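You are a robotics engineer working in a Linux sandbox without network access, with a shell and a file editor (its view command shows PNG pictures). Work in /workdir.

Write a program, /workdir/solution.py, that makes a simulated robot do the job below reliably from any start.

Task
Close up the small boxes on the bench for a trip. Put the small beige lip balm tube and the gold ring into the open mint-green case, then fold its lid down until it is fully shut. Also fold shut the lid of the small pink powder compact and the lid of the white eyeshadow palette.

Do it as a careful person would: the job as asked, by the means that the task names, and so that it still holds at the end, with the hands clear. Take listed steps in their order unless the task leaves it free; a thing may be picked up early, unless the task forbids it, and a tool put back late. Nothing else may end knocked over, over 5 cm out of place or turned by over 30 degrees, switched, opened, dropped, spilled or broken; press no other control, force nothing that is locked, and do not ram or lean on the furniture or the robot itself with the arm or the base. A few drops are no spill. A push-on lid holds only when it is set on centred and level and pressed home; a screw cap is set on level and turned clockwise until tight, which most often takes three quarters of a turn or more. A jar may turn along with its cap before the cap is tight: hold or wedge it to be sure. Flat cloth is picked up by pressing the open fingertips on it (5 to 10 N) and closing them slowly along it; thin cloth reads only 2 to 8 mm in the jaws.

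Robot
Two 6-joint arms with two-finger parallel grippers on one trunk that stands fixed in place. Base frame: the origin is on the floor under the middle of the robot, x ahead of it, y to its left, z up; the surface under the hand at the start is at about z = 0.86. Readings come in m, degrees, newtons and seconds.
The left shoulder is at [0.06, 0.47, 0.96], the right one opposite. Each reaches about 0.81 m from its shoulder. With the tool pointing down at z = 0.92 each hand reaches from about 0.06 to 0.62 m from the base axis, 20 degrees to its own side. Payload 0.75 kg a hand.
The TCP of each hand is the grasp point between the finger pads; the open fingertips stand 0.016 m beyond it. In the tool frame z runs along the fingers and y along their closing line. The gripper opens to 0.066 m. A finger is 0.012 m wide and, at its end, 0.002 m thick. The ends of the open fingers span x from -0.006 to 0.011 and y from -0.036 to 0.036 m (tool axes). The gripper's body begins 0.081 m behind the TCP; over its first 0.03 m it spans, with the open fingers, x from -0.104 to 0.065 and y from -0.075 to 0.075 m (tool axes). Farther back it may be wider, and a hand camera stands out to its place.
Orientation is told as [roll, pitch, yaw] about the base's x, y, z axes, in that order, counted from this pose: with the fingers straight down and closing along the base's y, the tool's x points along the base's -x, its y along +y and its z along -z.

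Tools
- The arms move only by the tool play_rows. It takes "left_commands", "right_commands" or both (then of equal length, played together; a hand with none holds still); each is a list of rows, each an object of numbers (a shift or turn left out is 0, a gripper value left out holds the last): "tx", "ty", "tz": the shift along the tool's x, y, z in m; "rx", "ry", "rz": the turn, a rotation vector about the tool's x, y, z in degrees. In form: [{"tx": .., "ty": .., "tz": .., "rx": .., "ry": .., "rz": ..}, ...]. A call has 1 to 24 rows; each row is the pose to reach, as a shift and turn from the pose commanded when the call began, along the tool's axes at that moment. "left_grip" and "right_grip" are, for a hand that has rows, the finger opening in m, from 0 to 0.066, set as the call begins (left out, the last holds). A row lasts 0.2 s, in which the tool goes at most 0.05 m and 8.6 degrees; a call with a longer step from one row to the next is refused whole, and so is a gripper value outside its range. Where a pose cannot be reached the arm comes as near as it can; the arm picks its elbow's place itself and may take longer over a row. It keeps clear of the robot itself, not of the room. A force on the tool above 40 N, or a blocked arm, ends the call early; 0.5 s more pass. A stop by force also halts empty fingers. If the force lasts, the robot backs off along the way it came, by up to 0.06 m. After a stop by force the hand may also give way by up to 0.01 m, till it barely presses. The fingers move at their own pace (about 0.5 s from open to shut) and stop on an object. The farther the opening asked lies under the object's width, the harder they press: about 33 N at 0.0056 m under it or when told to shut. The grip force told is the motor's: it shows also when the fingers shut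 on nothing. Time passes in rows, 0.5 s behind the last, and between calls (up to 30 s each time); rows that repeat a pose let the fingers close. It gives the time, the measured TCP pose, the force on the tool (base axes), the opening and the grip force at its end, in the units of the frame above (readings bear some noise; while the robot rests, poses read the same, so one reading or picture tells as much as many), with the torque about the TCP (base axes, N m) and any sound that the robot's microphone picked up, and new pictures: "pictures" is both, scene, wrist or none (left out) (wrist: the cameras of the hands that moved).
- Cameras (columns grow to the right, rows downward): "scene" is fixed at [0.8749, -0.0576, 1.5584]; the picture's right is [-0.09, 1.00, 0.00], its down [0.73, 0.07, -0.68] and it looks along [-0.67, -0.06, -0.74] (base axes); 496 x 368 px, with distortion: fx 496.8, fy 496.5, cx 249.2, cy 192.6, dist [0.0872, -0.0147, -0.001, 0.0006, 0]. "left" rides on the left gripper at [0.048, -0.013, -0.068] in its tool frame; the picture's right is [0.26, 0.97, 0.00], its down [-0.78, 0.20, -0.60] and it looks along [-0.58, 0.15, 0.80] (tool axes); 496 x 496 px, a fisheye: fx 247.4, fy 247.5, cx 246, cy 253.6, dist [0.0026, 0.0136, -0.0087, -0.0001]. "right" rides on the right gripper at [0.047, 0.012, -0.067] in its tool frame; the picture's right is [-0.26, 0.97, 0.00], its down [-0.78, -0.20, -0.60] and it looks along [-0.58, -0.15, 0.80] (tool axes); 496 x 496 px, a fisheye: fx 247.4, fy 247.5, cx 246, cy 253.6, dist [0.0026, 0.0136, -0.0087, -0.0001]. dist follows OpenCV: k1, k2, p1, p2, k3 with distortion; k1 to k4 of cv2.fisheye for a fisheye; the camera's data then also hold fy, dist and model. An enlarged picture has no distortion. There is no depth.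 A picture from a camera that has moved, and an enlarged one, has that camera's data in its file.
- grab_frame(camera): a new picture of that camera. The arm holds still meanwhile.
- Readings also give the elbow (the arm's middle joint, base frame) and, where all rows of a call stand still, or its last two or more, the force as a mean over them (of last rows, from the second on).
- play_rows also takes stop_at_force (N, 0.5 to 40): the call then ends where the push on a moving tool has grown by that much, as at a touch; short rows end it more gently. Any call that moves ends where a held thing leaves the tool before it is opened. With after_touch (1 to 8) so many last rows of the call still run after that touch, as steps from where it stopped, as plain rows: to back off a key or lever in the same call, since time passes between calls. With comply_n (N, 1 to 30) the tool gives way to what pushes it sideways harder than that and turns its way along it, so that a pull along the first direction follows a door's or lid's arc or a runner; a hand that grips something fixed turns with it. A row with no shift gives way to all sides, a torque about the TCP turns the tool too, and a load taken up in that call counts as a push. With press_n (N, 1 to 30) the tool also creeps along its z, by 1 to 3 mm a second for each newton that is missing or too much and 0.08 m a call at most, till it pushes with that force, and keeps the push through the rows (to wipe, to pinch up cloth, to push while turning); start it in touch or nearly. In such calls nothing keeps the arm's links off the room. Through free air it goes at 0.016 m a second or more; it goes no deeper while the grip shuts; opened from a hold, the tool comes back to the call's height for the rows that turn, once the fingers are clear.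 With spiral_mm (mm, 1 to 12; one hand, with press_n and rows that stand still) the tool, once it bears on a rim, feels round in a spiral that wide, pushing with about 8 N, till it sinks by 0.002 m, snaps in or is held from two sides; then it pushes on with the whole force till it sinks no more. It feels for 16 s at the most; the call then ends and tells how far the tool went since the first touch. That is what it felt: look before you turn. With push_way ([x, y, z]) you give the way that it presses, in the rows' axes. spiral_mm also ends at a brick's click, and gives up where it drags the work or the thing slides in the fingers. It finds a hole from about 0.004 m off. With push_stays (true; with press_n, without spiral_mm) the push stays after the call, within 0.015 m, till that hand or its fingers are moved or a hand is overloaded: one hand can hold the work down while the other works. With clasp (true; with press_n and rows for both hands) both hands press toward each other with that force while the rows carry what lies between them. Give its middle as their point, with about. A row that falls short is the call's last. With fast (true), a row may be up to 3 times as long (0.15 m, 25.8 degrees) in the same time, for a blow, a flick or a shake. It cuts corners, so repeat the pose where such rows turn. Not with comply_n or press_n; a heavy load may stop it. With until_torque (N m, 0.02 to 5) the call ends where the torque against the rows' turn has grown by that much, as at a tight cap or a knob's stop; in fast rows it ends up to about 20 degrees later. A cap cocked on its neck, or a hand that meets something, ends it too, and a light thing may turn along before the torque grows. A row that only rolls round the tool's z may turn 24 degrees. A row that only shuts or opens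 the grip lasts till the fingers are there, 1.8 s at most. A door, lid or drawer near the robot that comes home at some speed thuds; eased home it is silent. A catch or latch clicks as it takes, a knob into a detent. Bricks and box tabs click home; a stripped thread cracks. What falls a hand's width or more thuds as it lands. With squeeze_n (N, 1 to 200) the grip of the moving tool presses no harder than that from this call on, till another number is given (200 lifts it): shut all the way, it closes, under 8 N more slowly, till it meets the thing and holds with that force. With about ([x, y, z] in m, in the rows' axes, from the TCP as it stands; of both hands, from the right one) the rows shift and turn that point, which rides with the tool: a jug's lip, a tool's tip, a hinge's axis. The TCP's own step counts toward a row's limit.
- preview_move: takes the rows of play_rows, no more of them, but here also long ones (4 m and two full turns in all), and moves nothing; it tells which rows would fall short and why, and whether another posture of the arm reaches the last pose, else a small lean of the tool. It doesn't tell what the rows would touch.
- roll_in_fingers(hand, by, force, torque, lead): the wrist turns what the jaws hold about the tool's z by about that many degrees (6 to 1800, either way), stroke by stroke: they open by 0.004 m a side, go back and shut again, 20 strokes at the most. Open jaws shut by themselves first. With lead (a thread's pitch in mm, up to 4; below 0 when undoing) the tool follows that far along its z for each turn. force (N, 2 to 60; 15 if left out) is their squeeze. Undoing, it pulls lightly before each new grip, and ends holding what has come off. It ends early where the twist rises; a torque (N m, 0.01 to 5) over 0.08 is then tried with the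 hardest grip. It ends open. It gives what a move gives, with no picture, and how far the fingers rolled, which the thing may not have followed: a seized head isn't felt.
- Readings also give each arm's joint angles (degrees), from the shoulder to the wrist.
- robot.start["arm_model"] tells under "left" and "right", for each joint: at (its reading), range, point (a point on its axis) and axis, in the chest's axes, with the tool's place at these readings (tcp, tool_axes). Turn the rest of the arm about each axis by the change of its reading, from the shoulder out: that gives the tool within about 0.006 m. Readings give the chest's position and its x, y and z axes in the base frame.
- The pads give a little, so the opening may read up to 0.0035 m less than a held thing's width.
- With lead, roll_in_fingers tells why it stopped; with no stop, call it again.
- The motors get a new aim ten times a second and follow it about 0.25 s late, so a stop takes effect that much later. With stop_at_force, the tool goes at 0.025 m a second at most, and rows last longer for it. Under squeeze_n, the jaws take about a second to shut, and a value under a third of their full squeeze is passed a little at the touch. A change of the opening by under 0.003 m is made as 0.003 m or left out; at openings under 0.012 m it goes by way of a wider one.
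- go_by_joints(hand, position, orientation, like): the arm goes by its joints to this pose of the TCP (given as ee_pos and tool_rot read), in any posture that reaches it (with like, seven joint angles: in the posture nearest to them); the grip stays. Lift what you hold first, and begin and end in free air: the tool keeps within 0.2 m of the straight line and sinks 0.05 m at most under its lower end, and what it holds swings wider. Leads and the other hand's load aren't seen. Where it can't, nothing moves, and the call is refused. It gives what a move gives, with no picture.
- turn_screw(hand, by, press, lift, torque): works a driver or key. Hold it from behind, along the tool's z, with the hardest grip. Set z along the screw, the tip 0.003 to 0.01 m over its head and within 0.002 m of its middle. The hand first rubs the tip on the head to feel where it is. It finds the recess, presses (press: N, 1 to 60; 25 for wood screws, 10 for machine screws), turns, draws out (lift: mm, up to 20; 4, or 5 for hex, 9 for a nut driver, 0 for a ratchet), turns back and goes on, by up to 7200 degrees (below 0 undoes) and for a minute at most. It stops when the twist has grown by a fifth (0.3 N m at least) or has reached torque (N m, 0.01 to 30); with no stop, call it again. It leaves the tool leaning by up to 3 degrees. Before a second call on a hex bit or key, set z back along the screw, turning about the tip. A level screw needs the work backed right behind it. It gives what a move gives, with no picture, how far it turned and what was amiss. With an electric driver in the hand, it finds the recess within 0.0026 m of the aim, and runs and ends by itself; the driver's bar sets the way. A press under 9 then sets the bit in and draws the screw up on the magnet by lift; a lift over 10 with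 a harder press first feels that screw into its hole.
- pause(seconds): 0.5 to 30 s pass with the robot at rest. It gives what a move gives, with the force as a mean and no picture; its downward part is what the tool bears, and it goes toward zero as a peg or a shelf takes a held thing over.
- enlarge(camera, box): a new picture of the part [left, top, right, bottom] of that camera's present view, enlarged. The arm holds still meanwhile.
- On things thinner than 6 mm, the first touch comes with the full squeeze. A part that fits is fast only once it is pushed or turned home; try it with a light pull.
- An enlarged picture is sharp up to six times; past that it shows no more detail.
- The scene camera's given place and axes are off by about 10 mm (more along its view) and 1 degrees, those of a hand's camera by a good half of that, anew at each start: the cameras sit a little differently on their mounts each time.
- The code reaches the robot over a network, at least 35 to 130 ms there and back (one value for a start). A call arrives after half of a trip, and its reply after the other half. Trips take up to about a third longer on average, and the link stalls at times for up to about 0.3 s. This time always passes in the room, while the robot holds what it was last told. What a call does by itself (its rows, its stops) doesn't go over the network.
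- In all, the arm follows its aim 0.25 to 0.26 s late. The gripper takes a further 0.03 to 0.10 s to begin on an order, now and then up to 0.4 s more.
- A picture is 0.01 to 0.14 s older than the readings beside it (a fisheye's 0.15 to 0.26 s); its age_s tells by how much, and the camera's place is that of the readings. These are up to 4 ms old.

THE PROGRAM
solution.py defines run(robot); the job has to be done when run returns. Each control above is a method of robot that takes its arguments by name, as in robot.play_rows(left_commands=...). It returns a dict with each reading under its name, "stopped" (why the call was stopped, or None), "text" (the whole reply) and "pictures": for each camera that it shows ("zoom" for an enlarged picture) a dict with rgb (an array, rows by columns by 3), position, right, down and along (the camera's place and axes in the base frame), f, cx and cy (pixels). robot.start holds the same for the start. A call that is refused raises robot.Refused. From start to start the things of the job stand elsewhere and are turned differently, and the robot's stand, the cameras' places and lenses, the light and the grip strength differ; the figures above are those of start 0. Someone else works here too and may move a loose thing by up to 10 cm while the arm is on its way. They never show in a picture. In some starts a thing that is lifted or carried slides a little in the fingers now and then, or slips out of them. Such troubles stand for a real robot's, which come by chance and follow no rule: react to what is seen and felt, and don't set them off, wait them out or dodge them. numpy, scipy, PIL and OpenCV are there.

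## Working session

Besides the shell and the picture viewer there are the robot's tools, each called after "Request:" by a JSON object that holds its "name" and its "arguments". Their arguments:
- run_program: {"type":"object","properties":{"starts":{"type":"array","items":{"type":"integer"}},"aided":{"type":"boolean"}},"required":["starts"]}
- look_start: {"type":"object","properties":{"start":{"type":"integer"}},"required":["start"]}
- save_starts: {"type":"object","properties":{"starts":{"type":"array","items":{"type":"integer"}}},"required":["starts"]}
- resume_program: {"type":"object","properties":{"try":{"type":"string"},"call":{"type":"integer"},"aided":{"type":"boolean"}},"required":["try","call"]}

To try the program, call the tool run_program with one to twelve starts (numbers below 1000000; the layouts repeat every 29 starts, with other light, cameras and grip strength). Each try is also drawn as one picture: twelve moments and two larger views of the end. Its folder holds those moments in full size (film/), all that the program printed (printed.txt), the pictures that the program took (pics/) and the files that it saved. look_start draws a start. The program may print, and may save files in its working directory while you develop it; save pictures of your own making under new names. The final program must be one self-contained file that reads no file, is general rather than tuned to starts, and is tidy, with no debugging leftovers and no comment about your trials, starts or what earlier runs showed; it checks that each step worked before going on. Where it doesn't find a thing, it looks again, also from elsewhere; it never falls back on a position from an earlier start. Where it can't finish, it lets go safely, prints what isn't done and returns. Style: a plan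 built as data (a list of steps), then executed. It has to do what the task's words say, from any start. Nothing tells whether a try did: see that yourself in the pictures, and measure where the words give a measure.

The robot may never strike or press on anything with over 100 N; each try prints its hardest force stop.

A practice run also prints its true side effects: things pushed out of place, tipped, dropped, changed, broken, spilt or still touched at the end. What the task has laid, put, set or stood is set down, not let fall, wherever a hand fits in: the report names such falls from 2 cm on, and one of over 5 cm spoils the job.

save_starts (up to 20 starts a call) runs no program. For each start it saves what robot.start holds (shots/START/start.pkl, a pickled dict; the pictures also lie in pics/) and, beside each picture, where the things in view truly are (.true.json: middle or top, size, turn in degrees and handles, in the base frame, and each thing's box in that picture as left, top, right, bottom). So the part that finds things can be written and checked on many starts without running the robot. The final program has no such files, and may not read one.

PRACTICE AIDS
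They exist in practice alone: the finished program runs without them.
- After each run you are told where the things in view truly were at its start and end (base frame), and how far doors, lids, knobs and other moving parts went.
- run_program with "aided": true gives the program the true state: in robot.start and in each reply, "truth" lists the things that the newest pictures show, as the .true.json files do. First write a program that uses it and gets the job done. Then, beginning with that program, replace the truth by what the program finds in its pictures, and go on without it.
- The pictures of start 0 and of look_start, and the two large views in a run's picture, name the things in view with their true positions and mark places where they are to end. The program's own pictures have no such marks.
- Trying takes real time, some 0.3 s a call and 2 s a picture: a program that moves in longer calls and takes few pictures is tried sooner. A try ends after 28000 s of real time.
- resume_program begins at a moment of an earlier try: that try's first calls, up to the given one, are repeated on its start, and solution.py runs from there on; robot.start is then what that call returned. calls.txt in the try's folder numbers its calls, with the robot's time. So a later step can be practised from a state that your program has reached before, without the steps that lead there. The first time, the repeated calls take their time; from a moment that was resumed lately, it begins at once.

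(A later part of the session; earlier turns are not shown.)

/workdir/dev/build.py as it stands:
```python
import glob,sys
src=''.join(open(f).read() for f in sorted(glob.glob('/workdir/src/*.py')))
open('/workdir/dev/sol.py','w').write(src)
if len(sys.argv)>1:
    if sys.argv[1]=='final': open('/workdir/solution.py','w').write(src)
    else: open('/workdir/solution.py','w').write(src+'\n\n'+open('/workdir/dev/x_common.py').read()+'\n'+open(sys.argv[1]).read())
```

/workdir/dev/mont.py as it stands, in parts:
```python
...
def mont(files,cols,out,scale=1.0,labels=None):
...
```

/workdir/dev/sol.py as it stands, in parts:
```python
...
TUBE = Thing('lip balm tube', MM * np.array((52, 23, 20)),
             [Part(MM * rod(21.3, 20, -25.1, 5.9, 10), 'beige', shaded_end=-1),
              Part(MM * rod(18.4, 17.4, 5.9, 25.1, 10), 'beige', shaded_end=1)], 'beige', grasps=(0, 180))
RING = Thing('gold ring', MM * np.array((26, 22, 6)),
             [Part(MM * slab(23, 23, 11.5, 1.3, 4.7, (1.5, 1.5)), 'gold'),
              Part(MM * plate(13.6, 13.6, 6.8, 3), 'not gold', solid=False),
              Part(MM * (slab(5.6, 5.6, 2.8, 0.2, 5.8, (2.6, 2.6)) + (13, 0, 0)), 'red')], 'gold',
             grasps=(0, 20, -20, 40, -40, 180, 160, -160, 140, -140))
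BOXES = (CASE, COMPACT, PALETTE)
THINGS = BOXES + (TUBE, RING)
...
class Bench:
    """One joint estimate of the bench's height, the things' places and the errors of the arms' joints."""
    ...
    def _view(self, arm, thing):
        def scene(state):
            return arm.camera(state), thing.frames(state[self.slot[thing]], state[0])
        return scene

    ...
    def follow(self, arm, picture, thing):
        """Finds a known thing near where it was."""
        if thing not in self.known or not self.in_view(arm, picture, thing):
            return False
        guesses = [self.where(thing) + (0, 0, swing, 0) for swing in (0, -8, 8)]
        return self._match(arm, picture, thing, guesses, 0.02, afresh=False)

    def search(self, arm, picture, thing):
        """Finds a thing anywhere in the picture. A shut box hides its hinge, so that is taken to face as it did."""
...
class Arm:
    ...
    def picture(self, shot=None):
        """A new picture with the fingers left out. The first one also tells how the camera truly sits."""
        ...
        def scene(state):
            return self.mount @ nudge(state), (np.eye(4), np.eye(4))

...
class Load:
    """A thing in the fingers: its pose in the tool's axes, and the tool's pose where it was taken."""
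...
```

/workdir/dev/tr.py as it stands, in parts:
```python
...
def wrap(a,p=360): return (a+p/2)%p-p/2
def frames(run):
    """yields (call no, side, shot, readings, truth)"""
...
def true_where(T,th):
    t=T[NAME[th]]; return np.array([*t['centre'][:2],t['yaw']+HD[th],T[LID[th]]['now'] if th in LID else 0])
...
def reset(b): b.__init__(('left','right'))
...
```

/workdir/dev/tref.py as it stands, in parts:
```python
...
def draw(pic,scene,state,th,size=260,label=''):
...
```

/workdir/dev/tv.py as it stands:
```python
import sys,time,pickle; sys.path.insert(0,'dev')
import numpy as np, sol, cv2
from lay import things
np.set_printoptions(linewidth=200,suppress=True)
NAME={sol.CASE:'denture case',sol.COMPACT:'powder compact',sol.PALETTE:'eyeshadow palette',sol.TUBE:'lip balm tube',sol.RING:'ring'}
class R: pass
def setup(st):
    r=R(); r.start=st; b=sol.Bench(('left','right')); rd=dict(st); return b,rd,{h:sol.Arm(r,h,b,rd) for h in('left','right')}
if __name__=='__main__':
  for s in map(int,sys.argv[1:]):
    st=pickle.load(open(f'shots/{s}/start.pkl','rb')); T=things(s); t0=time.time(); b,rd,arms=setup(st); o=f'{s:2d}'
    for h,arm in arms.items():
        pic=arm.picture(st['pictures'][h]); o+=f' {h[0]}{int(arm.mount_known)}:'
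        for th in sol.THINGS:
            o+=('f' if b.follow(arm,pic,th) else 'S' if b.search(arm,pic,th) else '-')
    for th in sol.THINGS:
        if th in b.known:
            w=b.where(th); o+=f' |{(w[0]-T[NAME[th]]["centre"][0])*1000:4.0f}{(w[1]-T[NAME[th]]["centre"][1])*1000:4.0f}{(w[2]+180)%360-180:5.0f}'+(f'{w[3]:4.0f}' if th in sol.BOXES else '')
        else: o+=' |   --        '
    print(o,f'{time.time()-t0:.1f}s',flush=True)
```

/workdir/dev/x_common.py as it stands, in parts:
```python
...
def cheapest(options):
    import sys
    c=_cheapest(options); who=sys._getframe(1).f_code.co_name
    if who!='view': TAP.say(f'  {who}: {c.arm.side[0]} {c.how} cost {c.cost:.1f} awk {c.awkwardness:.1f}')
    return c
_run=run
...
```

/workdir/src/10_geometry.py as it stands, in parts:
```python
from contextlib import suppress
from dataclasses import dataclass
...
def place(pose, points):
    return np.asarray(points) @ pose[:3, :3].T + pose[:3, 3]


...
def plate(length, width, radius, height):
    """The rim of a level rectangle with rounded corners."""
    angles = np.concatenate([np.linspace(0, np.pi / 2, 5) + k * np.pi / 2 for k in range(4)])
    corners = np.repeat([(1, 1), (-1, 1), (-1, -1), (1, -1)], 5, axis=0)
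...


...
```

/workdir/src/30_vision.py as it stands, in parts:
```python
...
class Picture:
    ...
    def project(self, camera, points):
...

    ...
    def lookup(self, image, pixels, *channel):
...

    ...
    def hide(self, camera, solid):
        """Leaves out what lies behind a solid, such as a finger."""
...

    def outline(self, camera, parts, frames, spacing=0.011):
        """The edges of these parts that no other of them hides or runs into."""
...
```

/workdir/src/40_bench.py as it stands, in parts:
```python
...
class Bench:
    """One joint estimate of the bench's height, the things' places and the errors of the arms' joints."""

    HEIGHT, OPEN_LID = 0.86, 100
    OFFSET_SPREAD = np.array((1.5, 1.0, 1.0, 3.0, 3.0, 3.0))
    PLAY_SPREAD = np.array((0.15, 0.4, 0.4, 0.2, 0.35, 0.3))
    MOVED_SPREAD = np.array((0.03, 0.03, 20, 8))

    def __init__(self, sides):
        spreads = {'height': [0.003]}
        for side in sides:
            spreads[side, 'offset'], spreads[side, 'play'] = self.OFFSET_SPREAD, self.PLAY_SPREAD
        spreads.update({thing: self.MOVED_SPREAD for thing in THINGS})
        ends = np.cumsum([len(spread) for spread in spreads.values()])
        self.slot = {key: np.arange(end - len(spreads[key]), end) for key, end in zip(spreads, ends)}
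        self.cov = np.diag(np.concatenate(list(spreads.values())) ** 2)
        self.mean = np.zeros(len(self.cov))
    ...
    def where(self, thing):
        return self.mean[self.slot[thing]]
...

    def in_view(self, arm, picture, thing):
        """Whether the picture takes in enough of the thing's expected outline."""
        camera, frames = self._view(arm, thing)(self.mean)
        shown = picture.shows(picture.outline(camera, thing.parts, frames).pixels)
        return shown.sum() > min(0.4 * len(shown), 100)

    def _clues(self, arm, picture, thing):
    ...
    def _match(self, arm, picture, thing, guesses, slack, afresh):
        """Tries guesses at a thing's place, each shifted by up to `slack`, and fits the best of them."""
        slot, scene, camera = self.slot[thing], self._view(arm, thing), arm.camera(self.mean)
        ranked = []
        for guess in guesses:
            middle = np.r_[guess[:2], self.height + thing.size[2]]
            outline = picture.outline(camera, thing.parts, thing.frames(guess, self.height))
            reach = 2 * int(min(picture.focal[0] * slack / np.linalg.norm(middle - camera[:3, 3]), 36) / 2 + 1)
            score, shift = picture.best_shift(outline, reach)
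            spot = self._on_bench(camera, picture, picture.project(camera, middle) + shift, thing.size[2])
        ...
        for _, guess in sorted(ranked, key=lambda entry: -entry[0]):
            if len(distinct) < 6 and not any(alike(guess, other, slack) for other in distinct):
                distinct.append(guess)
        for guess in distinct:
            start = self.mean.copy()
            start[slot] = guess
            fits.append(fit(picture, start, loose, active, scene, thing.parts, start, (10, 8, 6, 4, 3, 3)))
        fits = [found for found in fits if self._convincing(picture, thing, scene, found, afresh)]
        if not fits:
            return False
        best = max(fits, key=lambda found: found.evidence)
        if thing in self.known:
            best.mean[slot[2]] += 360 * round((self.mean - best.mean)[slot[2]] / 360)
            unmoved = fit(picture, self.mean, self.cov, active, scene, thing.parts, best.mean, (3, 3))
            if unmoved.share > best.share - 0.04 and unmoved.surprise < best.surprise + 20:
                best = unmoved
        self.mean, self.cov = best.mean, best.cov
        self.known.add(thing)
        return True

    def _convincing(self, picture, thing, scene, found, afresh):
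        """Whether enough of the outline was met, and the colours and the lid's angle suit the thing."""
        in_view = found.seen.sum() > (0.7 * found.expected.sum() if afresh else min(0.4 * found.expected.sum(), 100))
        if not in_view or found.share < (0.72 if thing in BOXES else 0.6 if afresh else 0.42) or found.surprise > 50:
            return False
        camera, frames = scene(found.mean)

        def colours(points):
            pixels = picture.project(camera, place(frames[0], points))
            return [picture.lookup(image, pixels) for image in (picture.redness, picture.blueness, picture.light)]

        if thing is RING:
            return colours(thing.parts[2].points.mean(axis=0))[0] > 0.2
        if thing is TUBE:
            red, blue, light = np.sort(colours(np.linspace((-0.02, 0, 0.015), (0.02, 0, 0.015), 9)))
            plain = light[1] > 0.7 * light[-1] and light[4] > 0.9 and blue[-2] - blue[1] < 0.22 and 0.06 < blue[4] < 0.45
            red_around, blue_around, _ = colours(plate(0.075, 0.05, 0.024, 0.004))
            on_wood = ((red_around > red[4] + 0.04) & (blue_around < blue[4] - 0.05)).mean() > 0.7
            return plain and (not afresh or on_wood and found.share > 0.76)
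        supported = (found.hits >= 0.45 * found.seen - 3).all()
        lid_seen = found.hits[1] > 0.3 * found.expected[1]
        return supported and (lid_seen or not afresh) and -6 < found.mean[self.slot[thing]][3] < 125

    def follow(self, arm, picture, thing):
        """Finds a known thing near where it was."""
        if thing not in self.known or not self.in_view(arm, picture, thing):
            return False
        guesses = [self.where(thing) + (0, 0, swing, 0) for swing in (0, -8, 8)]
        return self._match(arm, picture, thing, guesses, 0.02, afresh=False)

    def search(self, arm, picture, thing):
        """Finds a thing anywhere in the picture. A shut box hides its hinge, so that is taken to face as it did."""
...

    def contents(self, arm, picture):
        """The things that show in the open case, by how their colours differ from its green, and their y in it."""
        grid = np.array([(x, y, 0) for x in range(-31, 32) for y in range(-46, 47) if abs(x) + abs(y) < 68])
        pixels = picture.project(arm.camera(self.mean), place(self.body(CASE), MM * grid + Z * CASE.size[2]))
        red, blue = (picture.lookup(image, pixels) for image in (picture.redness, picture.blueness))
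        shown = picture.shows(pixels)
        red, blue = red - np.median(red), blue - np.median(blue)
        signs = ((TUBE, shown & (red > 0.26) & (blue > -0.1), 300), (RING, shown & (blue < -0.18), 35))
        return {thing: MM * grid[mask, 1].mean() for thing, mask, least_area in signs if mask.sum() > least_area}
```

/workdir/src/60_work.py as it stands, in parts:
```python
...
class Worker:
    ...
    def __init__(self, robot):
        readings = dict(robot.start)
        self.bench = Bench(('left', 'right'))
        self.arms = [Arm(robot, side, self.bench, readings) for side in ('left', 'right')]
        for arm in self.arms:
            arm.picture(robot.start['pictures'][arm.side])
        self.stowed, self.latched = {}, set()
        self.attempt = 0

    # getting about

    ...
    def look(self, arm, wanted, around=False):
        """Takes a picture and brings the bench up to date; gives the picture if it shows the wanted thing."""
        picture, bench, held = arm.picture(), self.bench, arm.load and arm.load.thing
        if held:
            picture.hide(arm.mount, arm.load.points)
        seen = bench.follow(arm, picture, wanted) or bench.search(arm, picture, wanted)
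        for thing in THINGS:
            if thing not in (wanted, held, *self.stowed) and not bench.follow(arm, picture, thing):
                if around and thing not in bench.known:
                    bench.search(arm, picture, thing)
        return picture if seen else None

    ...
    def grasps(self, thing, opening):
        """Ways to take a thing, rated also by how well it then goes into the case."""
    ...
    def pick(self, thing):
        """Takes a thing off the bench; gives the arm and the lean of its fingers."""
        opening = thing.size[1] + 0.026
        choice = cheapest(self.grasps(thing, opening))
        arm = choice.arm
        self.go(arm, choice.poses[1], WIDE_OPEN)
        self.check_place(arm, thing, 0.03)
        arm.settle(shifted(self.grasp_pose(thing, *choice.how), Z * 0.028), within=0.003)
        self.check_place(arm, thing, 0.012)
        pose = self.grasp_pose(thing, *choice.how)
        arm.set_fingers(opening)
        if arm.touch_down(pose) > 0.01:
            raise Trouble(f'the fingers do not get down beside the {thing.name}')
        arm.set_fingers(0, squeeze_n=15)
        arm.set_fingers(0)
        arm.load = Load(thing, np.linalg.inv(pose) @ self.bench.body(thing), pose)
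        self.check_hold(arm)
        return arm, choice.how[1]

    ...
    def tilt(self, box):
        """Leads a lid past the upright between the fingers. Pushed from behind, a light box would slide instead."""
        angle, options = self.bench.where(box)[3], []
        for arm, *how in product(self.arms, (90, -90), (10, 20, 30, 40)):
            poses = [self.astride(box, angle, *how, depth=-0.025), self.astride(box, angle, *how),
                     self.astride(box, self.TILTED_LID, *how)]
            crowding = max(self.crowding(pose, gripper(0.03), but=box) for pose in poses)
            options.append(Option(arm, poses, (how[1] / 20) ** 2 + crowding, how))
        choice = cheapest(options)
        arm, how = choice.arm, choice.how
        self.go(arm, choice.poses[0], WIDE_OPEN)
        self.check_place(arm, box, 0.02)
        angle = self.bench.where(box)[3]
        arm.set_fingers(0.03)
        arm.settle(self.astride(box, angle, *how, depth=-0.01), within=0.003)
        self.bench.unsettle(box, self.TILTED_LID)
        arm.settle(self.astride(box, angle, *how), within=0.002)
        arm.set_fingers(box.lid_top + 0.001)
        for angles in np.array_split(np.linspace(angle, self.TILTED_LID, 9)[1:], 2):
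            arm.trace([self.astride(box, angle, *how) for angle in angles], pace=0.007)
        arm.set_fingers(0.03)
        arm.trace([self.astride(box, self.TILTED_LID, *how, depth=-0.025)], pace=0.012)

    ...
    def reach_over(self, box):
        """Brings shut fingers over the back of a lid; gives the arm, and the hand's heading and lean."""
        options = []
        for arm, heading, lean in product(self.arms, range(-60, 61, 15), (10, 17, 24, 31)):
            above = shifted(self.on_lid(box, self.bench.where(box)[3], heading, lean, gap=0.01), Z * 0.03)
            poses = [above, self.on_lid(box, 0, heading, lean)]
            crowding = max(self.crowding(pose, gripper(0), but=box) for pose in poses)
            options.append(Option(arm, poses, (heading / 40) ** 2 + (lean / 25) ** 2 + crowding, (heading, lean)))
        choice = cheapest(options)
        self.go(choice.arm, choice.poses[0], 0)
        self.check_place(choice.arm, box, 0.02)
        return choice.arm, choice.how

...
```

```bash
cd /workdir && cat dev/tref.py dev/mont.py; cat runs/018_start0/notes.txt | grep -v truth | sed -n 1,60p
```

```text
"""reference fits from truth: sequentially calibrated bench with things pinned at truth; stores per picture the state"""
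import sys,pickle; sys.path.insert(0,'dev')
import numpy as np, sol, cv2
from tr import *
def ref_fit(b,arm,pic,th,T):
    slot=b.slot[th]; w=true_where(T,th); scene=b._view(arm,th); cam=arm.camera(b.mean)
    active=np.r_[0,b.slot[arm.side,'offset'],b.slot[arm.side,'play'],slot]
    loose=b.cov.copy(); loose[slot]=0; loose[:,slot]=0; loose[slot,slot]=np.array((0.03,0.03,3,8))**2
    mid=np.r_[w[:2],b.height+th.size[2]]
    ol=pic.outline(cam,th.parts,th.frames(w,b.height)); sc,sh=pic.best_shift(ol,30)
    st=b.mean.copy(); st[slot]=np.r_[b._on_bench(cam,pic,pic.project(cam,mid)+sh,th.size[2]),w[2:]]
    return sol.fit(pic,st,loose,active,scene,th.parts,st,(10,8,6,4,3,3)),scene
def draw(pic,scene,state,th,size=260,label=''):
    cam,fr=scene(state); ol=pic.outline(cam,th.parts,fr); ol=ol.only(pic.shows(ol.pixels))
    if len(ol)==0: return np.zeros((size,size,3),np.uint8)
    f,u=pic.edges(ol,3); hit=u&(np.abs(((f-ol.pixels)*ol.normals).sum(1))<1.1)
    c=(ol.pixels.min(0)+ol.pixels.max(0))/2; r=np.ptp(ol.pixels,axis=0).max()/2+10; s=size/2/r
    M=np.array([[s,0,size/2-s*c[0]],[0,s,size/2-s*c[1]]])
    im=cv2.warpAffine(np.uint8(pic.rgb[...,::-1]),M,(size,size),flags=cv2.INTER_CUBIC)
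    for p,h in zip(ol.pixels,hit): cv2.circle(im,tuple(np.int32(np.rint(M@np.r_[p,1]))),1,(0,200,0) if h else (255,0,0),-1)
    cv2.putText(im,label,(2,12),0,0.45,(0,0,0),3); cv2.putText(im,label,(2,12),0,0.45,(0,255,255),1)
    return im
if __name__=='__main__':
    from mont import mont
    th=sol.THINGS[int(sys.argv[1])]; ims=[]; shares=[]
    for run in sys.argv[3:]:
        for k,b,arm,shot,T in frames(run):
            reset(b); pic=arm.picture(shot); keep=b.mean.copy(); b.mean[b.slot[th]]=true_where(T,th); vis=visible(b,arm,pic,th); b.mean=keep
            if vis<0.8: continue
            f,scene=ref_fit(b,arm,pic,th,T); shares.append(f.share)
            ims.append((f.share,draw(pic,scene,f.mean,th,label=f'{run[13:]} {k} {f.share:.2f} s{f.surprise:.0f} '+' '.join(f'{h}/{s}' for h,s in zip(f.hits,f.seen)))))
    ims.sort(key=lambda e:e[0]); print(np.sort(shares).round(2))
    mont([i for _,i in ims[:int(sys.argv[2])]],6,'dev/m.png')
import sys,cv2,numpy as np
def mont(files,cols,out,scale=1.0,labels=None):
    ims=[cv2.imread(f) if isinstance(f,str) else f for f in files]
    ims=[cv2.resize(i,None,fx=scale,fy=scale,interpolation=cv2.INTER_AREA if scale<1 else cv2.INTER_CUBIC) for i in ims]
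    h=max(i.shape[0] for i in ims); w=max(i.shape[1] for i in ims)
    rows=(len(ims)+cols-1)//cols
    M=np.zeros((rows*h,cols*w,3),np.uint8)
    for k,i in enumerate(ims):
        r,c=divmod(k,cols); M[r*h:r*h+i.shape[0],c*w:c*w+i.shape[1]]=i
        if labels: cv2.putText(M,str(labels[k]),(c*w+4,r*h+16),0,0.55,(0,255,255),2)
    cv2.imwrite(out,M)
if __name__=='__main__':
    for j,rg in enumerate([range(0,12),range(12,24),range(24,36)]):
        mont([f'shots/{s}/pics/000_scene.png' for s in rg],4,f'dev/scene{j}.png',1.0,list(rg))
[4] look r dent ok 0.77F 9s h-0.2 |dent 6 2 h4 lid 99.9/100.0 |lip  12 -5 h-87 |ring 1 -4 h-178
[7] look r dent ok 0.85 5s h1.2 |dent 13 -7 h1 lid 99.4/100.0 |powd 18 -6 h0 lid 98.8/100.0
[7]   contents {}
[11] look r lip  ok 0.84 3s h0.8 |lip  11 -8 h-90
[11]   pick: r (180, 12) cost 2.4 awk 2.4
[15] look r lip  ok 0.85 0s h1.2 |lip  12 -7 h-90
[17] look r lip  ok 0.71 0s h1.3 |lip  12 -7 h-90
[23]   down r off [ 0.9 -0.  -0. ] open 0.0492
[25]   hold 0.0218
[25]   stow: r () cost 1.2 awk 0.9
[28]   hold 0.0218
[29] look r dent ok 0.86 0s h1.4 |dent 9 -6 h0 lid 99.3/100.0
[29]   stow: r () cost 1.2 awk 0.9
[36]   down r off [-0.6  0.1  0.9] open 0.0218
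[42] look r dent ok 0.85 4s h1.5 |dent 9 -7 h-0 lid 99.7/100.0
[42]   contents {'lip balm tube': 16}
[46] look r dent ok 0.87 3s h1.6 |dent 10 -7 h-0 lid 99.4/100.0
[46]   contents {'lip balm tube': 16}
[50] look r ring ok 0.74 3s h1.4 |ring 12 -7 h179
[50]   pick: r (-160, 18) cost 2.4 awk 2.4
[54] look r ring ok 0.59 0s h1.1 |ring 12 -7 h180
[56] look r ring ok 0.72 0s h1.0 |ring 12 -7 h180
[61]   down r off [-0.1 -0.3  3.1] open 0.0481
[63]   hold 0.0233
[63]   stow: r () cost 1.8 awk 1.1
[66]   hold 0.0229
[67] look r dent ok 0.82 0s h1.1 |dent 10 -8 h-0 lid 99.3/100.0
[67]   stow: r () cost 1.7 awk 1.1
[73]   down r off [2.4 0.3 1.3] open 0.0229
[79] look r dent ok 0.84 4s h1.7 |dent 9 -11 h-0 lid 99.2/100.1
[79]   contents {'lip balm tube': 15, 'ring': -17}
[83] look r dent ok 0.86 3s h2.2 |dent 9 -11 h-0 lid 99.2/100.1
[83]   tilt: r [90, 40] cost 8.8 awk 4.0
[87] look r dent ok 0.75 0s h1.6 |dent 11 -9 h0 lid 99.8/100.1
[96]   reach_over: r (15, 31) cost 1.7 awk 1.7
[101] look r dent ok 0.79 0s h1.7 |dent 13 -9 h-0 lid 60.9/61.2
[108] look r dent NO 0.66F 3s h1.9 |dent 13 -10 h-0 lid 3.0/2.9
[108] TROUBLE the mint-green case is not where it was
[113] look r dent ok 0.83 3s h2.1 |dent 13 -10 h-0 lid 3.2/2.9
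[113]   reach_over: r (0, 17) cost 0.5 awk 0.5
[117] look r dent ok 0.76 0s h2.1 |dent 14 -10 h-0 lid 3.2/2.9
[121]   down r off [1.5 1.7 1.9] open 0.0
[122]   press 8 F [13.3, 12.3, 14.8] 
[123]   press 12 F [11.1, 10.0, 16.8] 
[124]   press 16 F [9.2, 8.7, 21.1] 
[125]   * ['heard: click']
[125]   press 19 F [7.6, 7.0, 25.5] CLICK
[130] look r dent ok 0.83 3s h2.2 |dent 12 -9 h-1 lid -1.0/-0.0
[134] look r powd ok 0.83 3s h2.2 |powd 10 -8 h1 lid 100.7/100.0
[134]   tilt: r [90, 20] cost 1.6 awk 1.0
[138] look r powd ok 0.72 0s h2.4 |powd 9 -8 h1 lid 100.4/100.0
[146]   reach_over: r (0, 10) cost 0.2 awk 0.2
[150] look r powd ok 0.79 0s h2.3 |powd 9 -8 h2 lid 60.4/60.5
[159] look r powd ok 0.85 0s h2.2 |powd 8 -7 h2 lid 5.0/3.6
[164]   down r off [0.4 0.1 0.5] open 0.0
[165]   press 8 F [2.9, 0.9, 14.2] 
[166]   press 12 F [4.0, 1.4, 16.7] 
[167]   * ['heard: click']
[167]   press 16 F [3.1, 0.9, 17.7] CLICK
[172] look r powd ok 0.91 3s h2.3 |powd 5 -9 h3 lid -0.8/-0.0
```

```bash
cd /workdir && cat dev/tr.py | head -40; cat > dev/rl.py <<'EOF'
"""replay single looks: rl.py 'RUN*:k,k' ; draws the picture with the prior outline and the best hypothesis, prints all hypotheses"""
import sys; sys.path.insert(0,'dev')
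from tref import *
from mont import mont
import glob
_conv=sol.Bench._convincing
def conv(s,picture,thing,scene,found,afresh):
    r=_conv(s,picture,thing,scene,found,afresh); s.__dict__.setdefault('dbg',[]).append((thing,found,afresh,r)); return r
sol.Bench._convincing=conv
def looks(run,ks=None):
    log=pickle.load(open(run+'/log.pkl','rb'))
    for k,b,arm,shot,T in frames(run):
        st=log[k][2].get('state')
        if st is None or (ks and k not in ks): continue
        b.mean,b.cov,b.known=st['mean'].copy(),st['cov'].copy(),{sol.THINGS[i] for i in st['known']}; b.touched={sol.THINGS[i] for i in st['touched']}
        arm.joints_at_picture=st['jp']; arm.mount=st['mount']
        pic=arm.picture(shot); arm.load=st['load'] and sol.Load(sol.THINGS[st['load'][0]],st['load'][1],None)
        if arm.load: pic.hide(arm.mount,arm.load.points)
        b.dbg=[]
        yield k,b,arm,pic,T,st
if __name__=='__main__':
    ims=[]
    for spec in sys.argv[1:]:
        r,ks=spec.split(':')
        for k,b,arm,pic,T,st in looks(sorted(glob.glob('runs/'+r))[-1],list(map(int,ks.split(',')))):
            th=sol.THINGS[st['wanted']]
            m0=b.mean.copy(); ok=b.follow(arm,pic,th) or b.search(arm,pic,th); scene=b._view(arm,th)
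            print(spec,k,th.name,ok)
            for t,f,a,r_ in b.dbg: print('    ','F' if a else ' ',r_,round(float(f.share),2),f.hits.tolist(),f.seen.tolist(),f.expected.tolist(),round(float(f.surprise),1),(f.mean-m0)[b.slot[th]].round(3).tolist())
            im=np.uint8(pic.rgb[...,::-1]).copy(); cam,fr=scene(m0); im[~pic.clear]//=2
            for p in pic.outline(cam,th.parts,fr).pixels: cv2.circle(im,tuple(np.int32(p)),1,(0,0,255),-1)
            fs=[f for t,f,a,r_ in b.dbg if not a] or [f for t,f,a,r_ in b.dbg]
            ims+=[im,draw(pic,scene,max(fs,key=lambda f:f.evidence).mean if fs else m0,th,496,f'{r} {k}')]
    mont(ims,4,'dev/m.png',0.8)
EOF
python3 dev/build.py; python3 dev/rl.py '018_start1:17,46,76' '018_start0:108'
```

```text
"""offline: fresh search of every thing in every logged picture"""
import os,sys,time,pickle,glob,copy; sys.path.insert(0,'dev')
import numpy as np, sol, cv2
from tv import NAME,setup
np.set_printoptions(linewidth=200,suppress=True)
HD={sol.CASE:90,sol.COMPACT:90,sol.PALETTE:90,sol.TUBE:0,sol.RING:270}
LID={sol.CASE:'denture case lid',sol.COMPACT:'pink powder compact lid',sol.PALETTE:'white eyeshadow palette lid'}
def wrap(a,p=360): return (a+p/2)%p-p/2
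def frames(run):
    """yields (call no, side, shot, readings, truth)"""
    log=pickle.load(open(run+'/log.pkl','rb')); st=log[0][2]; b,rd,arms=setup(st); T={}
    for h,a in arms.items(): a.picture(st['pictures'][h])
    for k,(n,kw,r) in enumerate(log):
        for t in r.get('truth') or []: T[t['name']]=t
        if n=='grab_frame':
            if kw['camera'] in arms: yield k,b,arms[kw['camera']],r['pictures'][kw['camera']],T
        else: rd.update(r)
def true_where(T,th):
    t=T[NAME[th]]; return np.array([*t['centre'][:2],t['yaw']+HD[th],T[LID[th]]['now'] if th in LID else 0])
def visible(b,arm,pic,th):
    cam,fr=b._view(arm,th)(b.mean); return pic.shows(pic.outline(cam,th.parts,fr).pixels).mean()
def reset(b): b.__init__(('left','right'))
if __name__=='__main__':
  tot={}
  for run in sys.argv[1:]:
    o=run[-10:]; t0=time.time()
    for k,b,arm,shot,T in frames(run):
        reset(b); pic=arm.picture(shot); o+=f' {k}:'
        for th in [sol.THINGS[int(c)] for c in os.environ.get("TH","01234")]:
            w=true_where(T,th); keep=b.mean.copy(); b.mean[b.slot[th]]=w; vis=visible(b,arm,pic,th); b.mean=keep
            m,c,kn=b.mean.copy(),b.cov.copy(),set(b.known)
            if b.search(arm,pic,th):
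                e=b.where(th)-w; good=np.linalg.norm(e[:2])<0.045 and abs(wrap(e[2],180 if th is sol.TUBE else 360))<(25 if th is sol.RING else 12) and (th not in LID or abs(e[3])<10)
                ch='+' if good else 'X'
                if not good: b.mean,b.cov,b.known=m,c,kn; print('  wrong',run,k,th.name,e.round(3))
            else: ch='m' if vis>0.9 else '.'
            o+=ch; tot[th.name,ch]=tot.get((th.name,ch),0)+1
    print(o,f'{time.time()-t0:.0f}s',flush=True)
  print({th.name[:8]:''.join(f'{c}{tot.get((th.name,c),0)} ' for c in '+mX') for th in sol.THINGS})
018_start1:17,46,76 17 lip balm tube False
       False 0.45 [37, 18] [82, 39] [82, 39] 2.5 [-0.002, -0.004, 7.989, 0.0]
     F False 0.5 [40, 21] [83, 39] [83, 39] 3.9 [-0.003, -0.005, 0.211, 0.0]
     F False 0.83 [59, 40] [69, 50] [69, 50] 1.7 [-0.002, -0.004, 183.957, 0.0]
     F False 0.31 [20, 20] [78, 53] [78, 53] 0.1 [-0.043, -0.027, 181.78, 0.0]
     F False 0.38 [23, 17] [55, 51] [87, 51] 0.3 [-0.043, -0.042, 7.38, 0.0]
     F False 0.34 [11, 5] [28, 19] [28, 19] 0.2 [-0.019, 0.123, 179.528, 0.0]
     F False 0.25 [5, 7] [33, 15] [33, 15] 0.1 [-0.011, 0.143, 31.115, 0.0]
018_start1:17,46,76 46 lip balm tube False
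       False 0.82 [58, 40] [70, 49] [70, 49] 2.8 [-0.002, -0.004, 0.207, 0.0]
     F False 0.82 [58, 39] [70, 49] [70, 49] 2.8 [-0.002, -0.004, 0.169, 0.0]
     F False 0.42 [32, 17] [80, 38] [80, 38] 2.6 [-0.002, -0.003, 183.147, 0.0]
     F False 0.3 [25, 7] [81, 27] [81, 54] 0.0 [-0.044, -0.041, -2.054, 0.0]
     F False 0.37 [30, 18] [83, 47] [83, 47] 0.2 [-0.043, -0.033, 182.728, 0.0]
     F False 0.32 [9, 5] [27, 17] [27, 17] 0.1 [-0.013, 0.129, 1.699, 0.0]
     F False 0.25 [10, 2] [35, 13] [35, 13] 0.2 [-0.01, 0.12, 178.344, 0.0]
018_start1:17,46,76 76 lip balm tube False
       False 0.82 [67, 32] [82, 38] [82, 38] 3.3 [0.0, 0.0, 0.098, 0.0]
     F False 0.82 [68, 31] [82, 38] [82, 38] 3.4 [0.0, 0.0, 0.112, 0.0]
     F False 0.5 [35, 22] [67, 48] [67, 48] 0.2 [-0.0, -0.001, 179.25, 0.0]
     F False 0.35 [28, 0] [72, 8] [87, 57] 0.1 [0.002, 0.069, 119.133, 0.0]
     F False 0.45 [31, 0] [69, 0] [85, 48] 1.0 [-0.009, 0.078, 190.792, 0.0]
     F False 0.4 [3, 24] [13, 55] [81, 55] 0.0 [-0.011, 0.076, 11.371, 0.0]
     F False 0.31 [10, 17] [33, 55] [87, 55] 0.1 [-0.001, 0.068, 302.489, 0.0]
018_start0:108 108 mint-green case False
       False 0.66 [60, 62] [79, 105] [79, 123] 0.4 [-0.0, 0.001, -0.058, -0.383]
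     F False 0.66 [58, 64] [79, 105] [79, 123] 0.4 [-0.0, 0.001, -0.072, -0.386]
     F False 0.38 [57, 29] [126, 100] [126, 119] 0.3 [0.002, -0.005, 0.355, 27.117]
     F False 0.4 [69, 0] [145, 26] [145, 137] 1.9 [-0.005, -0.003, 0.611, 97.0]
     F False 0.34 [43, 0] [116, 10] [116, 113] 0.3 [0.037, 0.011, 0.037, 57.0]
     F False 0.39 [70, 1] [138, 42] [138, 136] 0.3 [0.0, 0.002, 0.023, 55.622]
     F False 0.34 [44, 10] [114, 43] [114, 95] 1.2 [0.034, 0.01, 0.118, 24.423]
```

View /workdir/dev/m.png

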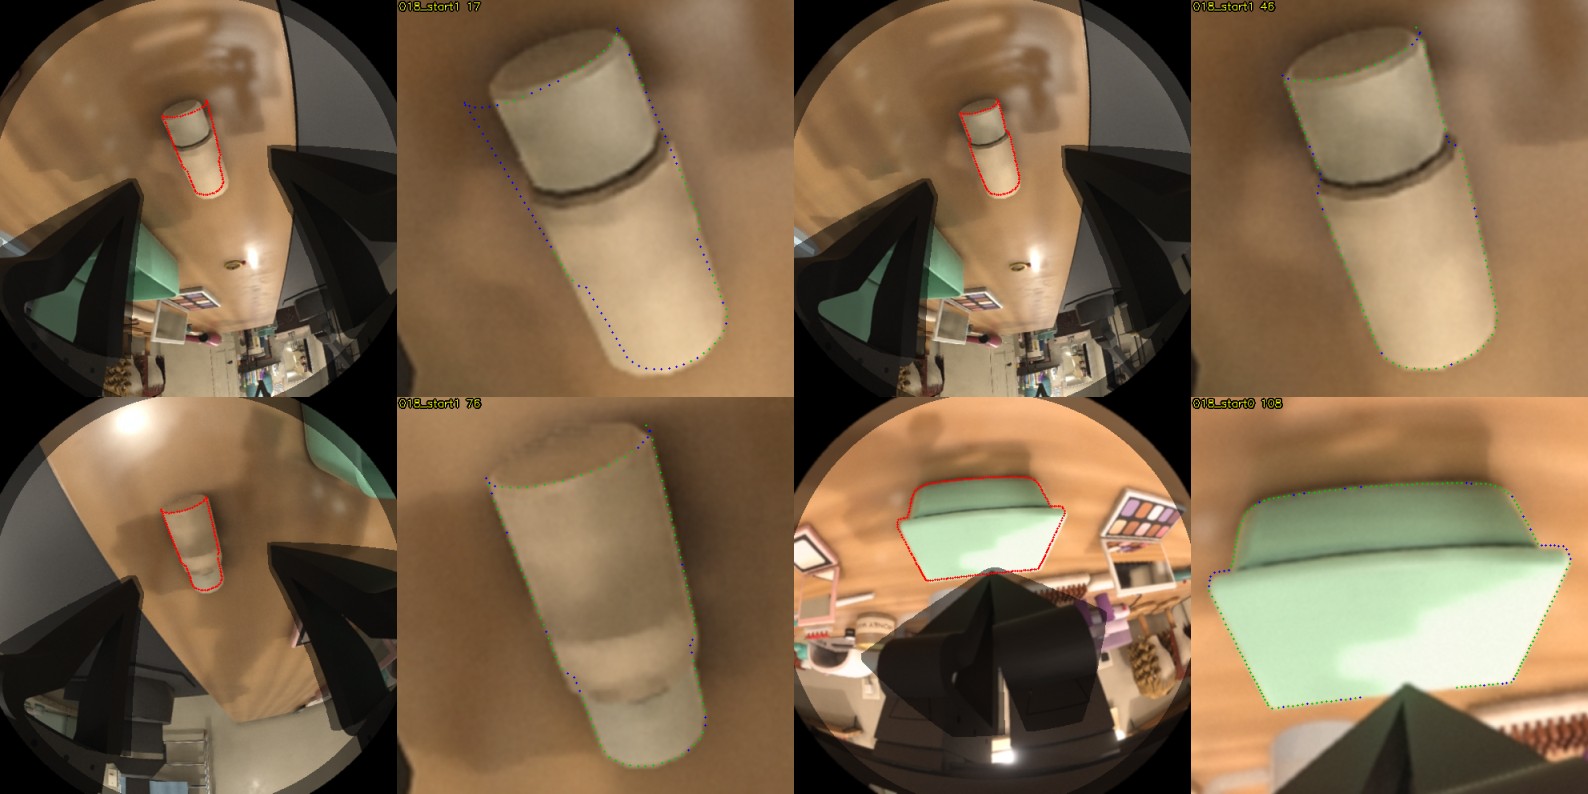

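```bash
cd /workdir && ls runs | tr '\n' ' '; cat > dev/tubef.py <<'EOF'
"""features of fresh tube candidates in all logged pictures"""
import sys; sys.path.insert(0,'dev')
from tr import *
rows=[]
def conv(s,picture,thing,scene,found,afresh):
    if found.share>0.6 and found.seen.sum()>0.7*found.expected.sum() and found.surprise<50:
        camera,fr=scene(found.mean)
        def colours(points):
            px=picture.project(camera,sol.place(fr[0],points)); return [picture.lookup(i,px) for i in (picture.redness,picture.blueness,picture.light)]
        e=found.mean[s.slot[thing]]-W
        good=np.linalg.norm(e[:2])<0.045 and abs(wrap(e[2],180))<12
        rows.append(dict(run=RUN,k=K,good=good,flip=abs(wrap(e[2]))>90,share=found.share,n=found.seen.sum(),inner=np.array(colours(np.linspace((-0.02,0,0.015),(0.02,0,0.015),9))),around=np.array(colours(sol.plate(0.075,0.05,0.024,0.004))),e=e))
    return False
sol.Bench._convincing=conv
for RUN in sys.argv[2:]:
    for K,b,arm,shot,T in frames(RUN):
        reset(b); pic=arm.picture(shot); W=true_where(T,sol.TUBE); b.search(arm,pic,sol.TUBE)
pickle.dump(rows,open(sys.argv[1],'wb'))
EOF
export OMP_NUM_THREADS=1 OPENBLAS_NUM_THREADS=1
time (python3 dev/tubef.py dev/tf1.pkl runs/007_start{0,3,5,7} runs/018_start{0,16} & python3 dev/tubef.py dev/tf2.pkl runs/007_start{11,16,18,22} runs/018_start1; wait)
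```

```text
003_start1 004_start1 004_start29 005_start2 006_start2 007_start0 007_start11 007_start16 007_start18 007_start22 007_start3 007_start5 007_start7 008_start3 009_start3 010_start3 011_start3 012_start3 013_start3 014_start3 015_start3 016_start3 017_start3 018_start0 018_start1 018_start16 
real	1m57.857s
user	3m48.463s
sys	0m0.417s
```

```bash
cd /workdir && cat > dev/tubeg.py <<'EOF'
import pickle,glob,numpy as np
R=sum((pickle.load(open(f,'rb')) for f in glob.glob('dev/tf?.pkl')),[])
best={}
for r in R:
    key=(r['run'],r['k'],r['good'],0 if r['good'] else tuple((r['e'][:2]/0.03).round()))
    if key not in best or r['share']>best[key]['share']: best[key]=r
R=list(best.values())
def feats(r):
    red,blue,light=np.sort(r['inner']); ra,ba,_=r['around']
    return dict(share=r['share'],n=r['n'],l1=light[1]/light[-1],l2=light[2]/light[-2],l4=light[4],db=blue[-2]-blue[1],b4=blue[4],dr=red[-2]-red[1],r4=red[4],wood=((ra>red[4]+.04)&(ba<blue[4]-.05)).mean())
F=[feats(r) for r in R]
for g in (True,False):
    print(g,sum(r['good']==g for r in R))
    for k in F[0]: print('  ',k,np.percentile([f[k] for f,r in zip(F,R) if r['good']==g],[0,3,10,50,90,97,100]).round(2))
print('false with share>.7, wood>.5')
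for f,r in zip(F,R):
    if not r['good'] and f['share']>.7 and f['wood']>.5: print(r['run'][5:],r['k'],{k:round(float(v),2) for k,v in f.items()})
print('flips',[(r['run'][5:],r['k'],round(r['share'],2)) for r in R if r['good'] and r['flip']])
EOF
python3 dev/tubeg.py
```

```text
True 91
   share [0.67 0.7  0.75 0.88 0.93 0.96 1.  ]
   n [ 31.   35.7  41.   58.   96.  119.  120. ]
   l1 [0.67 0.69 0.74 0.88 0.95 0.97 1.  ]
   l2 [0.69 0.75 0.8  0.91 0.98 0.99 1.  ]
   l4 [1.12 1.24 1.3  1.63 1.77 1.8  1.85]
   db [0.   0.01 0.02 0.06 0.11 0.13 0.16]
   b4 [0.1  0.12 0.14 0.17 0.28 0.35 0.39]
   dr [0.   0.   0.01 0.07 0.1  0.13 0.15]
   r4 [-0.32 -0.28 -0.27 -0.14 -0.1  -0.08 -0.08]
   wood [0.  0.  0.8 1.  1.  1.  1. ]
False 90
   share [0.6  0.61 0.61 0.67 0.72 0.75 0.78]
   n [25.   27.67 31.9  40.   56.1  61.33 75.  ]
   l1 [0.24 0.3  0.38 0.72 0.98 0.99 1.  ]
   l2 [0.44 0.52 0.61 0.9  0.99 1.   1.  ]
   l4 [0.74 0.85 1.11 1.37 1.77 1.82 1.95]
   db [0.   0.01 0.01 0.06 0.43 0.44 0.47]
   b4 [0.12 0.16 0.18 0.27 0.44 0.48 0.53]
   dr [0.   0.   0.01 0.08 0.17 0.29 0.4 ]
   r4 [-0.5  -0.29 -0.28 -0.12 -0.07  0.02  0.1 ]
   wood [0.   0.05 0.4  0.65 0.85 0.9  0.95]
false with share>.7, wood>.5
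007_start11 32 {'share': 0.74, 'n': 38.0, 'l1': 0.61, 'l2': 0.9, 'l4': 1.36, 'db': 0.43, 'b4': 0.42, 'dr': 0.08, 'r4': -0.1, 'wood': 0.85}
007_start16 10 {'share': 0.73, 'n': 37.0, 'l1': 0.99, 'l2': 0.99, 'l4': 1.64, 'db': 0.01, 'b4': 0.19, 'dr': 0.01, 'r4': -0.12, 'wood': 0.6}
007_start16 14 {'share': 0.7, 'n': 47.0, 'l1': 0.86, 'l2': 0.87, 'l4': 1.47, 'db': 0.01, 'b4': 0.26, 'dr': 0.02, 'r4': -0.12, 'wood': 0.8}
007_start16 22 {'share': 0.7, 'n': 44.0, 'l1': 0.87, 'l2': 0.98, 'l4': 1.52, 'db': 0.02, 'b4': 0.16, 'dr': 0.08, 'r4': -0.08, 'wood': 0.65}
007_start16 32 {'share': 0.7, 'n': 37.0, 'l1': 0.65, 'l2': 0.89, 'l4': 1.32, 'db': 0.4, 'b4': 0.53, 'dr': 0.07, 'r4': -0.11, 'wood': 0.8}
007_start18 14 {'share': 0.74, 'n': 42.0, 'l1': 0.77, 'l2': 0.93, 'l4': 1.52, 'db': 0.15, 'b4': 0.23, 'dr': 0.08, 'r4': -0.28, 'wood': 0.6}
007_start22 10 {'share': 0.76, 'n': 25.0, 'l1': 0.47, 'l2': 0.88, 'l4': 1.3, 'db': 0.39, 'b4': 0.42, 'dr': 0.06, 'r4': -0.09, 'wood': 0.8}
007_start5 6 {'share': 0.72, 'n': 36.0, 'l1': 0.63, 'l2': 0.99, 'l4': 1.64, 'db': 0.03, 'b4': 0.27, 'dr': 0.16, 'r4': -0.27, 'wood': 0.75}
007_start5 28 {'share': 0.75, 'n': 36.0, 'l1': 0.73, 'l2': 0.87, 'l4': 1.28, 'db': 0.4, 'b4': 0.2, 'dr': 0.08, 'r4': -0.12, 'wood': 0.65}
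007_start5 40 {'share': 0.71, 'n': 51.0, 'l1': 0.87, 'l2': 0.93, 'l4': 1.33, 'db': 0.44, 'b4': 0.47, 'dr': 0.07, 'r4': -0.11, 'wood': 0.8}
018_start0 180 {'share': 0.74, 'n': 39.0, 'l1': 0.63, 'l2': 0.74, 'l4': 1.35, 'db': 0.32, 'b4': 0.44, 'dr': 0.1, 'r4': -0.11, 'wood': 0.75}
018_start16 4 {'share': 0.71, 'n': 41.0, 'l1': 0.89, 'l2': 0.95, 'l4': 1.55, 'db': 0.02, 'b4': 0.18, 'dr': 0.04, 'r4': -0.09, 'wood': 0.6}
018_start16 201 {'share': 0.78, 'n': 41.0, 'l1': 0.99, 'l2': 1.0, 'l4': 1.81, 'db': 0.0, 'b4': 0.28, 'dr': 0.01, 'r4': -0.28, 'wood': 0.85}
018_start16 201 {'share': 0.71, 'n': 41.0, 'l1': 0.96, 'l2': 0.98, 'l4': 1.71, 'db': 0.01, 'b4': 0.26, 'dr': 0.03, 'r4': -0.22, 'wood': 0.6}
flips [('007_start22', 44, np.float64(0.78)), ('007_start3', 18, np.float64(0.69))]
```

```bash
cd /workdir && python3 - <<'EOF'
import re
p='src/40_bench.py'; s=open(p).read()
s=s.replace("""    MOVED_SPREAD = np.array((0.03, 0.03, 20, 8))
""","""    MOVED_SPREAD = np.array((0.03, 0.03, 20, 8))
    CLEAR_SHARE = 0.72
""")
s=s.replace('''"""Tries guesses at a thing's place, each shifted by up to `slack`, and fits the best of them."""''','''"""Tries guesses at a thing's place, each shifted by up to `slack`; gives the best fit that convinces."""''')
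s=s.replace("""        if not fits:
            return False
        best = max""","""        if not fits:
            return None
        best = max""")
s=s.replace("""                best = unmoved
        self.mean, self.cov = best.mean, best.cov
        self.known.add(thing)
        return True
""","""                return unmoved
        return best
""")
s=s.replace("""        if not in_view or found.share < (0.72 if thing in BOXES else 0.6 if afresh else 0.42) or found.surprise > 50:
            return False
""","""        least_share = self.CLEAR_SHARE if afresh else 0.45 if thing is RING else 0.58
        if not in_view or found.share < least_share or found.surprise > 50:
            return False
""")
s=s.replace("""            plain = light[1] > 0.7 * light[-1] and light[4] > 0.9 and blue[-2] - blue[1] < 0.22 and 0.06 < blue[4] < 0.45
""","""            plain = light[2] > 0.6 * light[-2] and blue[-2] - blue[1] < 0.22 and 0.06 < blue[4] < 0.45
""")
s=s.replace("return plain and (not afresh or on_wood and found.share > 0.76)","return plain and (not afresh or on_wood and light[4] > 0.9 and found.share > 0.76)")
s=s.replace("""    def follow(self, arm, picture, thing):
        \"\"\"Finds a known thing near where it was.\"\"\"
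        if thing not in self.known or not self.in_view(arm, picture, thing):
            return False
        guesses = [self.where(thing) + (0, 0, swing, 0) for swing in (0, -8, 8)]
        return self._match(arm, picture, thing, guesses, 0.02, afresh=False)

    def search(self""","""    def _follow(self, arm, picture, thing):
        \"\"\"Finds a known thing near where it was. From afar the tube's two ends are easily mixed up.\"\"\"
        swings = (0, -8, 8, 180, 172, 188) if thing is TUBE else (0, -8, 8)
        guesses = [self.where(thing) + (0, 0, swing, 0) for swing in swings]
        return self._match(arm, picture, thing, guesses, 0.02, afresh=False)

    def _search(self""")
s=s.replace("""    def contents(self""","""    def locate(self, arm, picture, thing, widely):
        \"\"\"Takes in a thing's place, if it is clearly near where it was or, `widely`, anywhere in the picture.\"\"\"
        found = self._follow(arm, picture, thing) if self.expects(arm, picture, thing) else None
        if not found or found.share < self.CLEAR_SHARE:
            rivals = [found, self._search(arm, picture, thing)] if widely else []
            found = max(filter(None, rivals), key=lambda rival: rival.evidence, default=None)
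        if found:
            self.mean, self.cov = found.mean, found.cov
            self.known.add(thing)
        return bool(found)

    def contents(self""")
s=s.replace('''    def in_view(self, arm, picture, thing):
        """Whether the picture takes in enough of the thing's expected outline."""''','''    def expects(self, arm, picture, thing):
        """Whether the thing's place is known, and the picture takes in enough of its outline there."""''')
s=s.replace("        return shown.sum() > min(0.4 * len(shown), 100)\n","        return thing in self.known and shown.sum() > min(0.4 * len(shown), 100)\n")
open(p,'w').write(s)

p='src/60_work.py'; s=open(p).read()
s=s.replace("""        seen = bench.follow(arm, picture, wanted) or bench.search(arm, picture, wanted)
        for thing in THINGS:
            if thing not in (wanted, held, *self.stowed) and not bench.follow(arm, picture, thing):
                if around and thing not in bench.known:
                    bench.search(arm, picture, thing)
""","""        seen = bench.locate(arm, picture, wanted, widely=True)
        for thing in THINGS:
            if thing not in (wanted, held, *self.stowed):
                due = thing not in bench.known or bench.expects(arm, picture, thing)
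                bench.locate(arm, picture, thing, widely=around and due)
""")
s=s.replace("""        self.attempt = 0

""","""        self.attempt, self.tried = 0, Counter()

    def choose(self, thing, options):
        \"\"\"The cheapest way to get at a thing. Ways taken before cost more, so that a new attempt differs.\"\"\"
        options = list(options)
        for option in options:
            option.awkwardness += self.tried[thing, option.arm, option.how]
        choice = cheapest(options)
        self.tried[thing, choice.arm, choice.how] += 1
        return choice

""",1)
s=s.replace("choice = cheapest(self.grasps(thing, opening))","choice = self.choose(thing, self.grasps(thing, opening))")
s=s.replace("""(how[1] / 20) ** 2 + crowding, how))
        choice = cheapest(options)""","""(how[1] / 20) ** 2 + crowding, tuple(how)))
        choice = self.choose(box, options)""")
s=s.replace("""crowding, (heading, lean)))
        choice = cheapest(options)""","""crowding, (heading, lean)))
        choice = self.choose(box, options)""")
open(p,'w').write(s)
p='src/10_geometry.py'; s=open(p).read()
s=s.replace("from contextlib import suppress","from collections import Counter\nfrom contextlib import suppress"); open(p,'w').write(s)
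p='dev/x_common.py'; s=open(p).read()
s=s.replace("who=sys._getframe(1).f_code.co_name\n","who=sys._getframe(1).f_code.co_name\n    if who=='choose': who=sys._getframe(2).f_code.co_name\n"); open(p,'w').write(s)
for p in ('dev/tr.py','dev/tubef.py'):
    s=open(p).read(); s=s.replace("b.search(arm,pic,th)","b.locate(arm,pic,th,True)").replace("b.search(arm,pic,sol.TUBE)","b.locate(arm,pic,sol.TUBE,True)"); open(p,'w').write(s)
p='dev/rl.py'; s=open(p).read(); s=s.replace("b.follow(arm,pic,th) or b.search(arm,pic,th)","b.locate(arm,pic,th,True)"); open(p,'w').write(s)
EOF
python3 dev/build.py dev/x0.py; export OMP_NUM_THREADS=1 OPENBLAS_NUM_THREADS=1; (TH=4 python3 dev/tr.py runs/007_start{0,3,5,7} runs/018_start{0,16} > dev/o1.txt & TH=4 python3 dev/tr.py runs/007_start{11,16,18,22} runs/018_start1 > dev/o2.txt; wait); cat dev/o1.txt dev/o2.txt | cut -c1-260; python3 dev/rl.py '018_start1:7,11,17,46,76' '018_start0:108' | grep -v '^   '
```

```text
007_start0 6:+ 10:m 14:. 18:. 22:. 28:+ 32:m 36:. 40:+ 44:+ 5s
007_start3 6:. 10:+ 14:. 18:. 22:+ 28:m 32:+ 36:m 40:. 44:+ 6s
007_start5 6:+ 10:+ 14:. 18:+ 22:. 28:+ 32:+ 36:+ 40:+ 44:+ 6s
007_start7 6:. 10:+ 14:. 18:. 22:. 28:+ 32:+ 36:. 40:. 44:+ 5s
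018_start0 4:+ 7:. 11:+ 15:+ 17:m 29:. 42:. 46:. 50:+ 54:m 56:m 67:m 79:m 83:m 87:+ 101:m 108:m 113:m 117:m 130:m 134:m 138:m 150:m 159:m 172:m 176:m 180:. 183:. 187:m 202:. 210:m 221:. 18s
18_start16 4:. 8:+ 11:+ 15:+ 19:. 21:. 32:. 47:+ 51:+ 55:+ 59:+ 61:m 71:m 85:+ 89:+ 93:+ 106:m 113:m 126:m 131:. 135:m 147:. 156:. 167:. 172:m 176:. 190:. 197:. 201:m 15s
{'mint-gre': '+0 m0 X0 ', 'pink pow': '+0 m0 X0 ', 'white ey': '+0 m0 X0 ', 'lip balm': '+0 m0 X0 ', 'gold rin': '+35 m31 X0 '}
07_start11 6:. 10:+ 14:. 18:+ 22:+ 28:+ 32:+ 36:+ 40:+ 44:+ 5s
07_start16 6:. 10:+ 14:. 18:+ 22:+ 28:m 32:+ 36:+ 40:. 44:+ 5s
07_start18 6:. 10:+ 14:. 18:+ 22:. 28:+ 32:m 36:. 40:. 44:+ 5s
07_start22 6:+ 10:+ 14:. 18:+ 22:. 28:+ 32:m 36:+ 40:. 44:+ 5s
018_start1 4:m 7:m 11:+ 15:+ 17:+ 21:m 25:. 30:. 35:+ 39:. 44:+ 46:+ 51:. 55:+ 59:+ 61:+ 65:m 69:. 74:. 76:. 81:+ 85:. 89:. 91:. 95:. 99:+ 103:+ 105:+ 109:m 113:m 117:+ 121:m 123:m 134:m 149:+ 153:+ 157:m 169:. 176:. 189:+ 194:m 198:m 210:. 219:. 231:m 25s
{'mint-gre': '+0 m0 X0 ', 'pink pow': '+0 m0 X0 ', 'white ey': '+0 m0 X0 ', 'lip balm': '+0 m0 X0 ', 'gold rin': '+41 m16 X0 '}
018_start1:7,11,17,46,76 7 mint-green case True
018_start1:7,11,17,46,76 11 lip balm tube True
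018_start1:7,11,17,46,76 17 lip balm tube True
018_start1:7,11,17,46,76 46 lip balm tube True
018_start1:7,11,17,46,76 76 lip balm tube True
018_start0:108 108 mint-green case True
```

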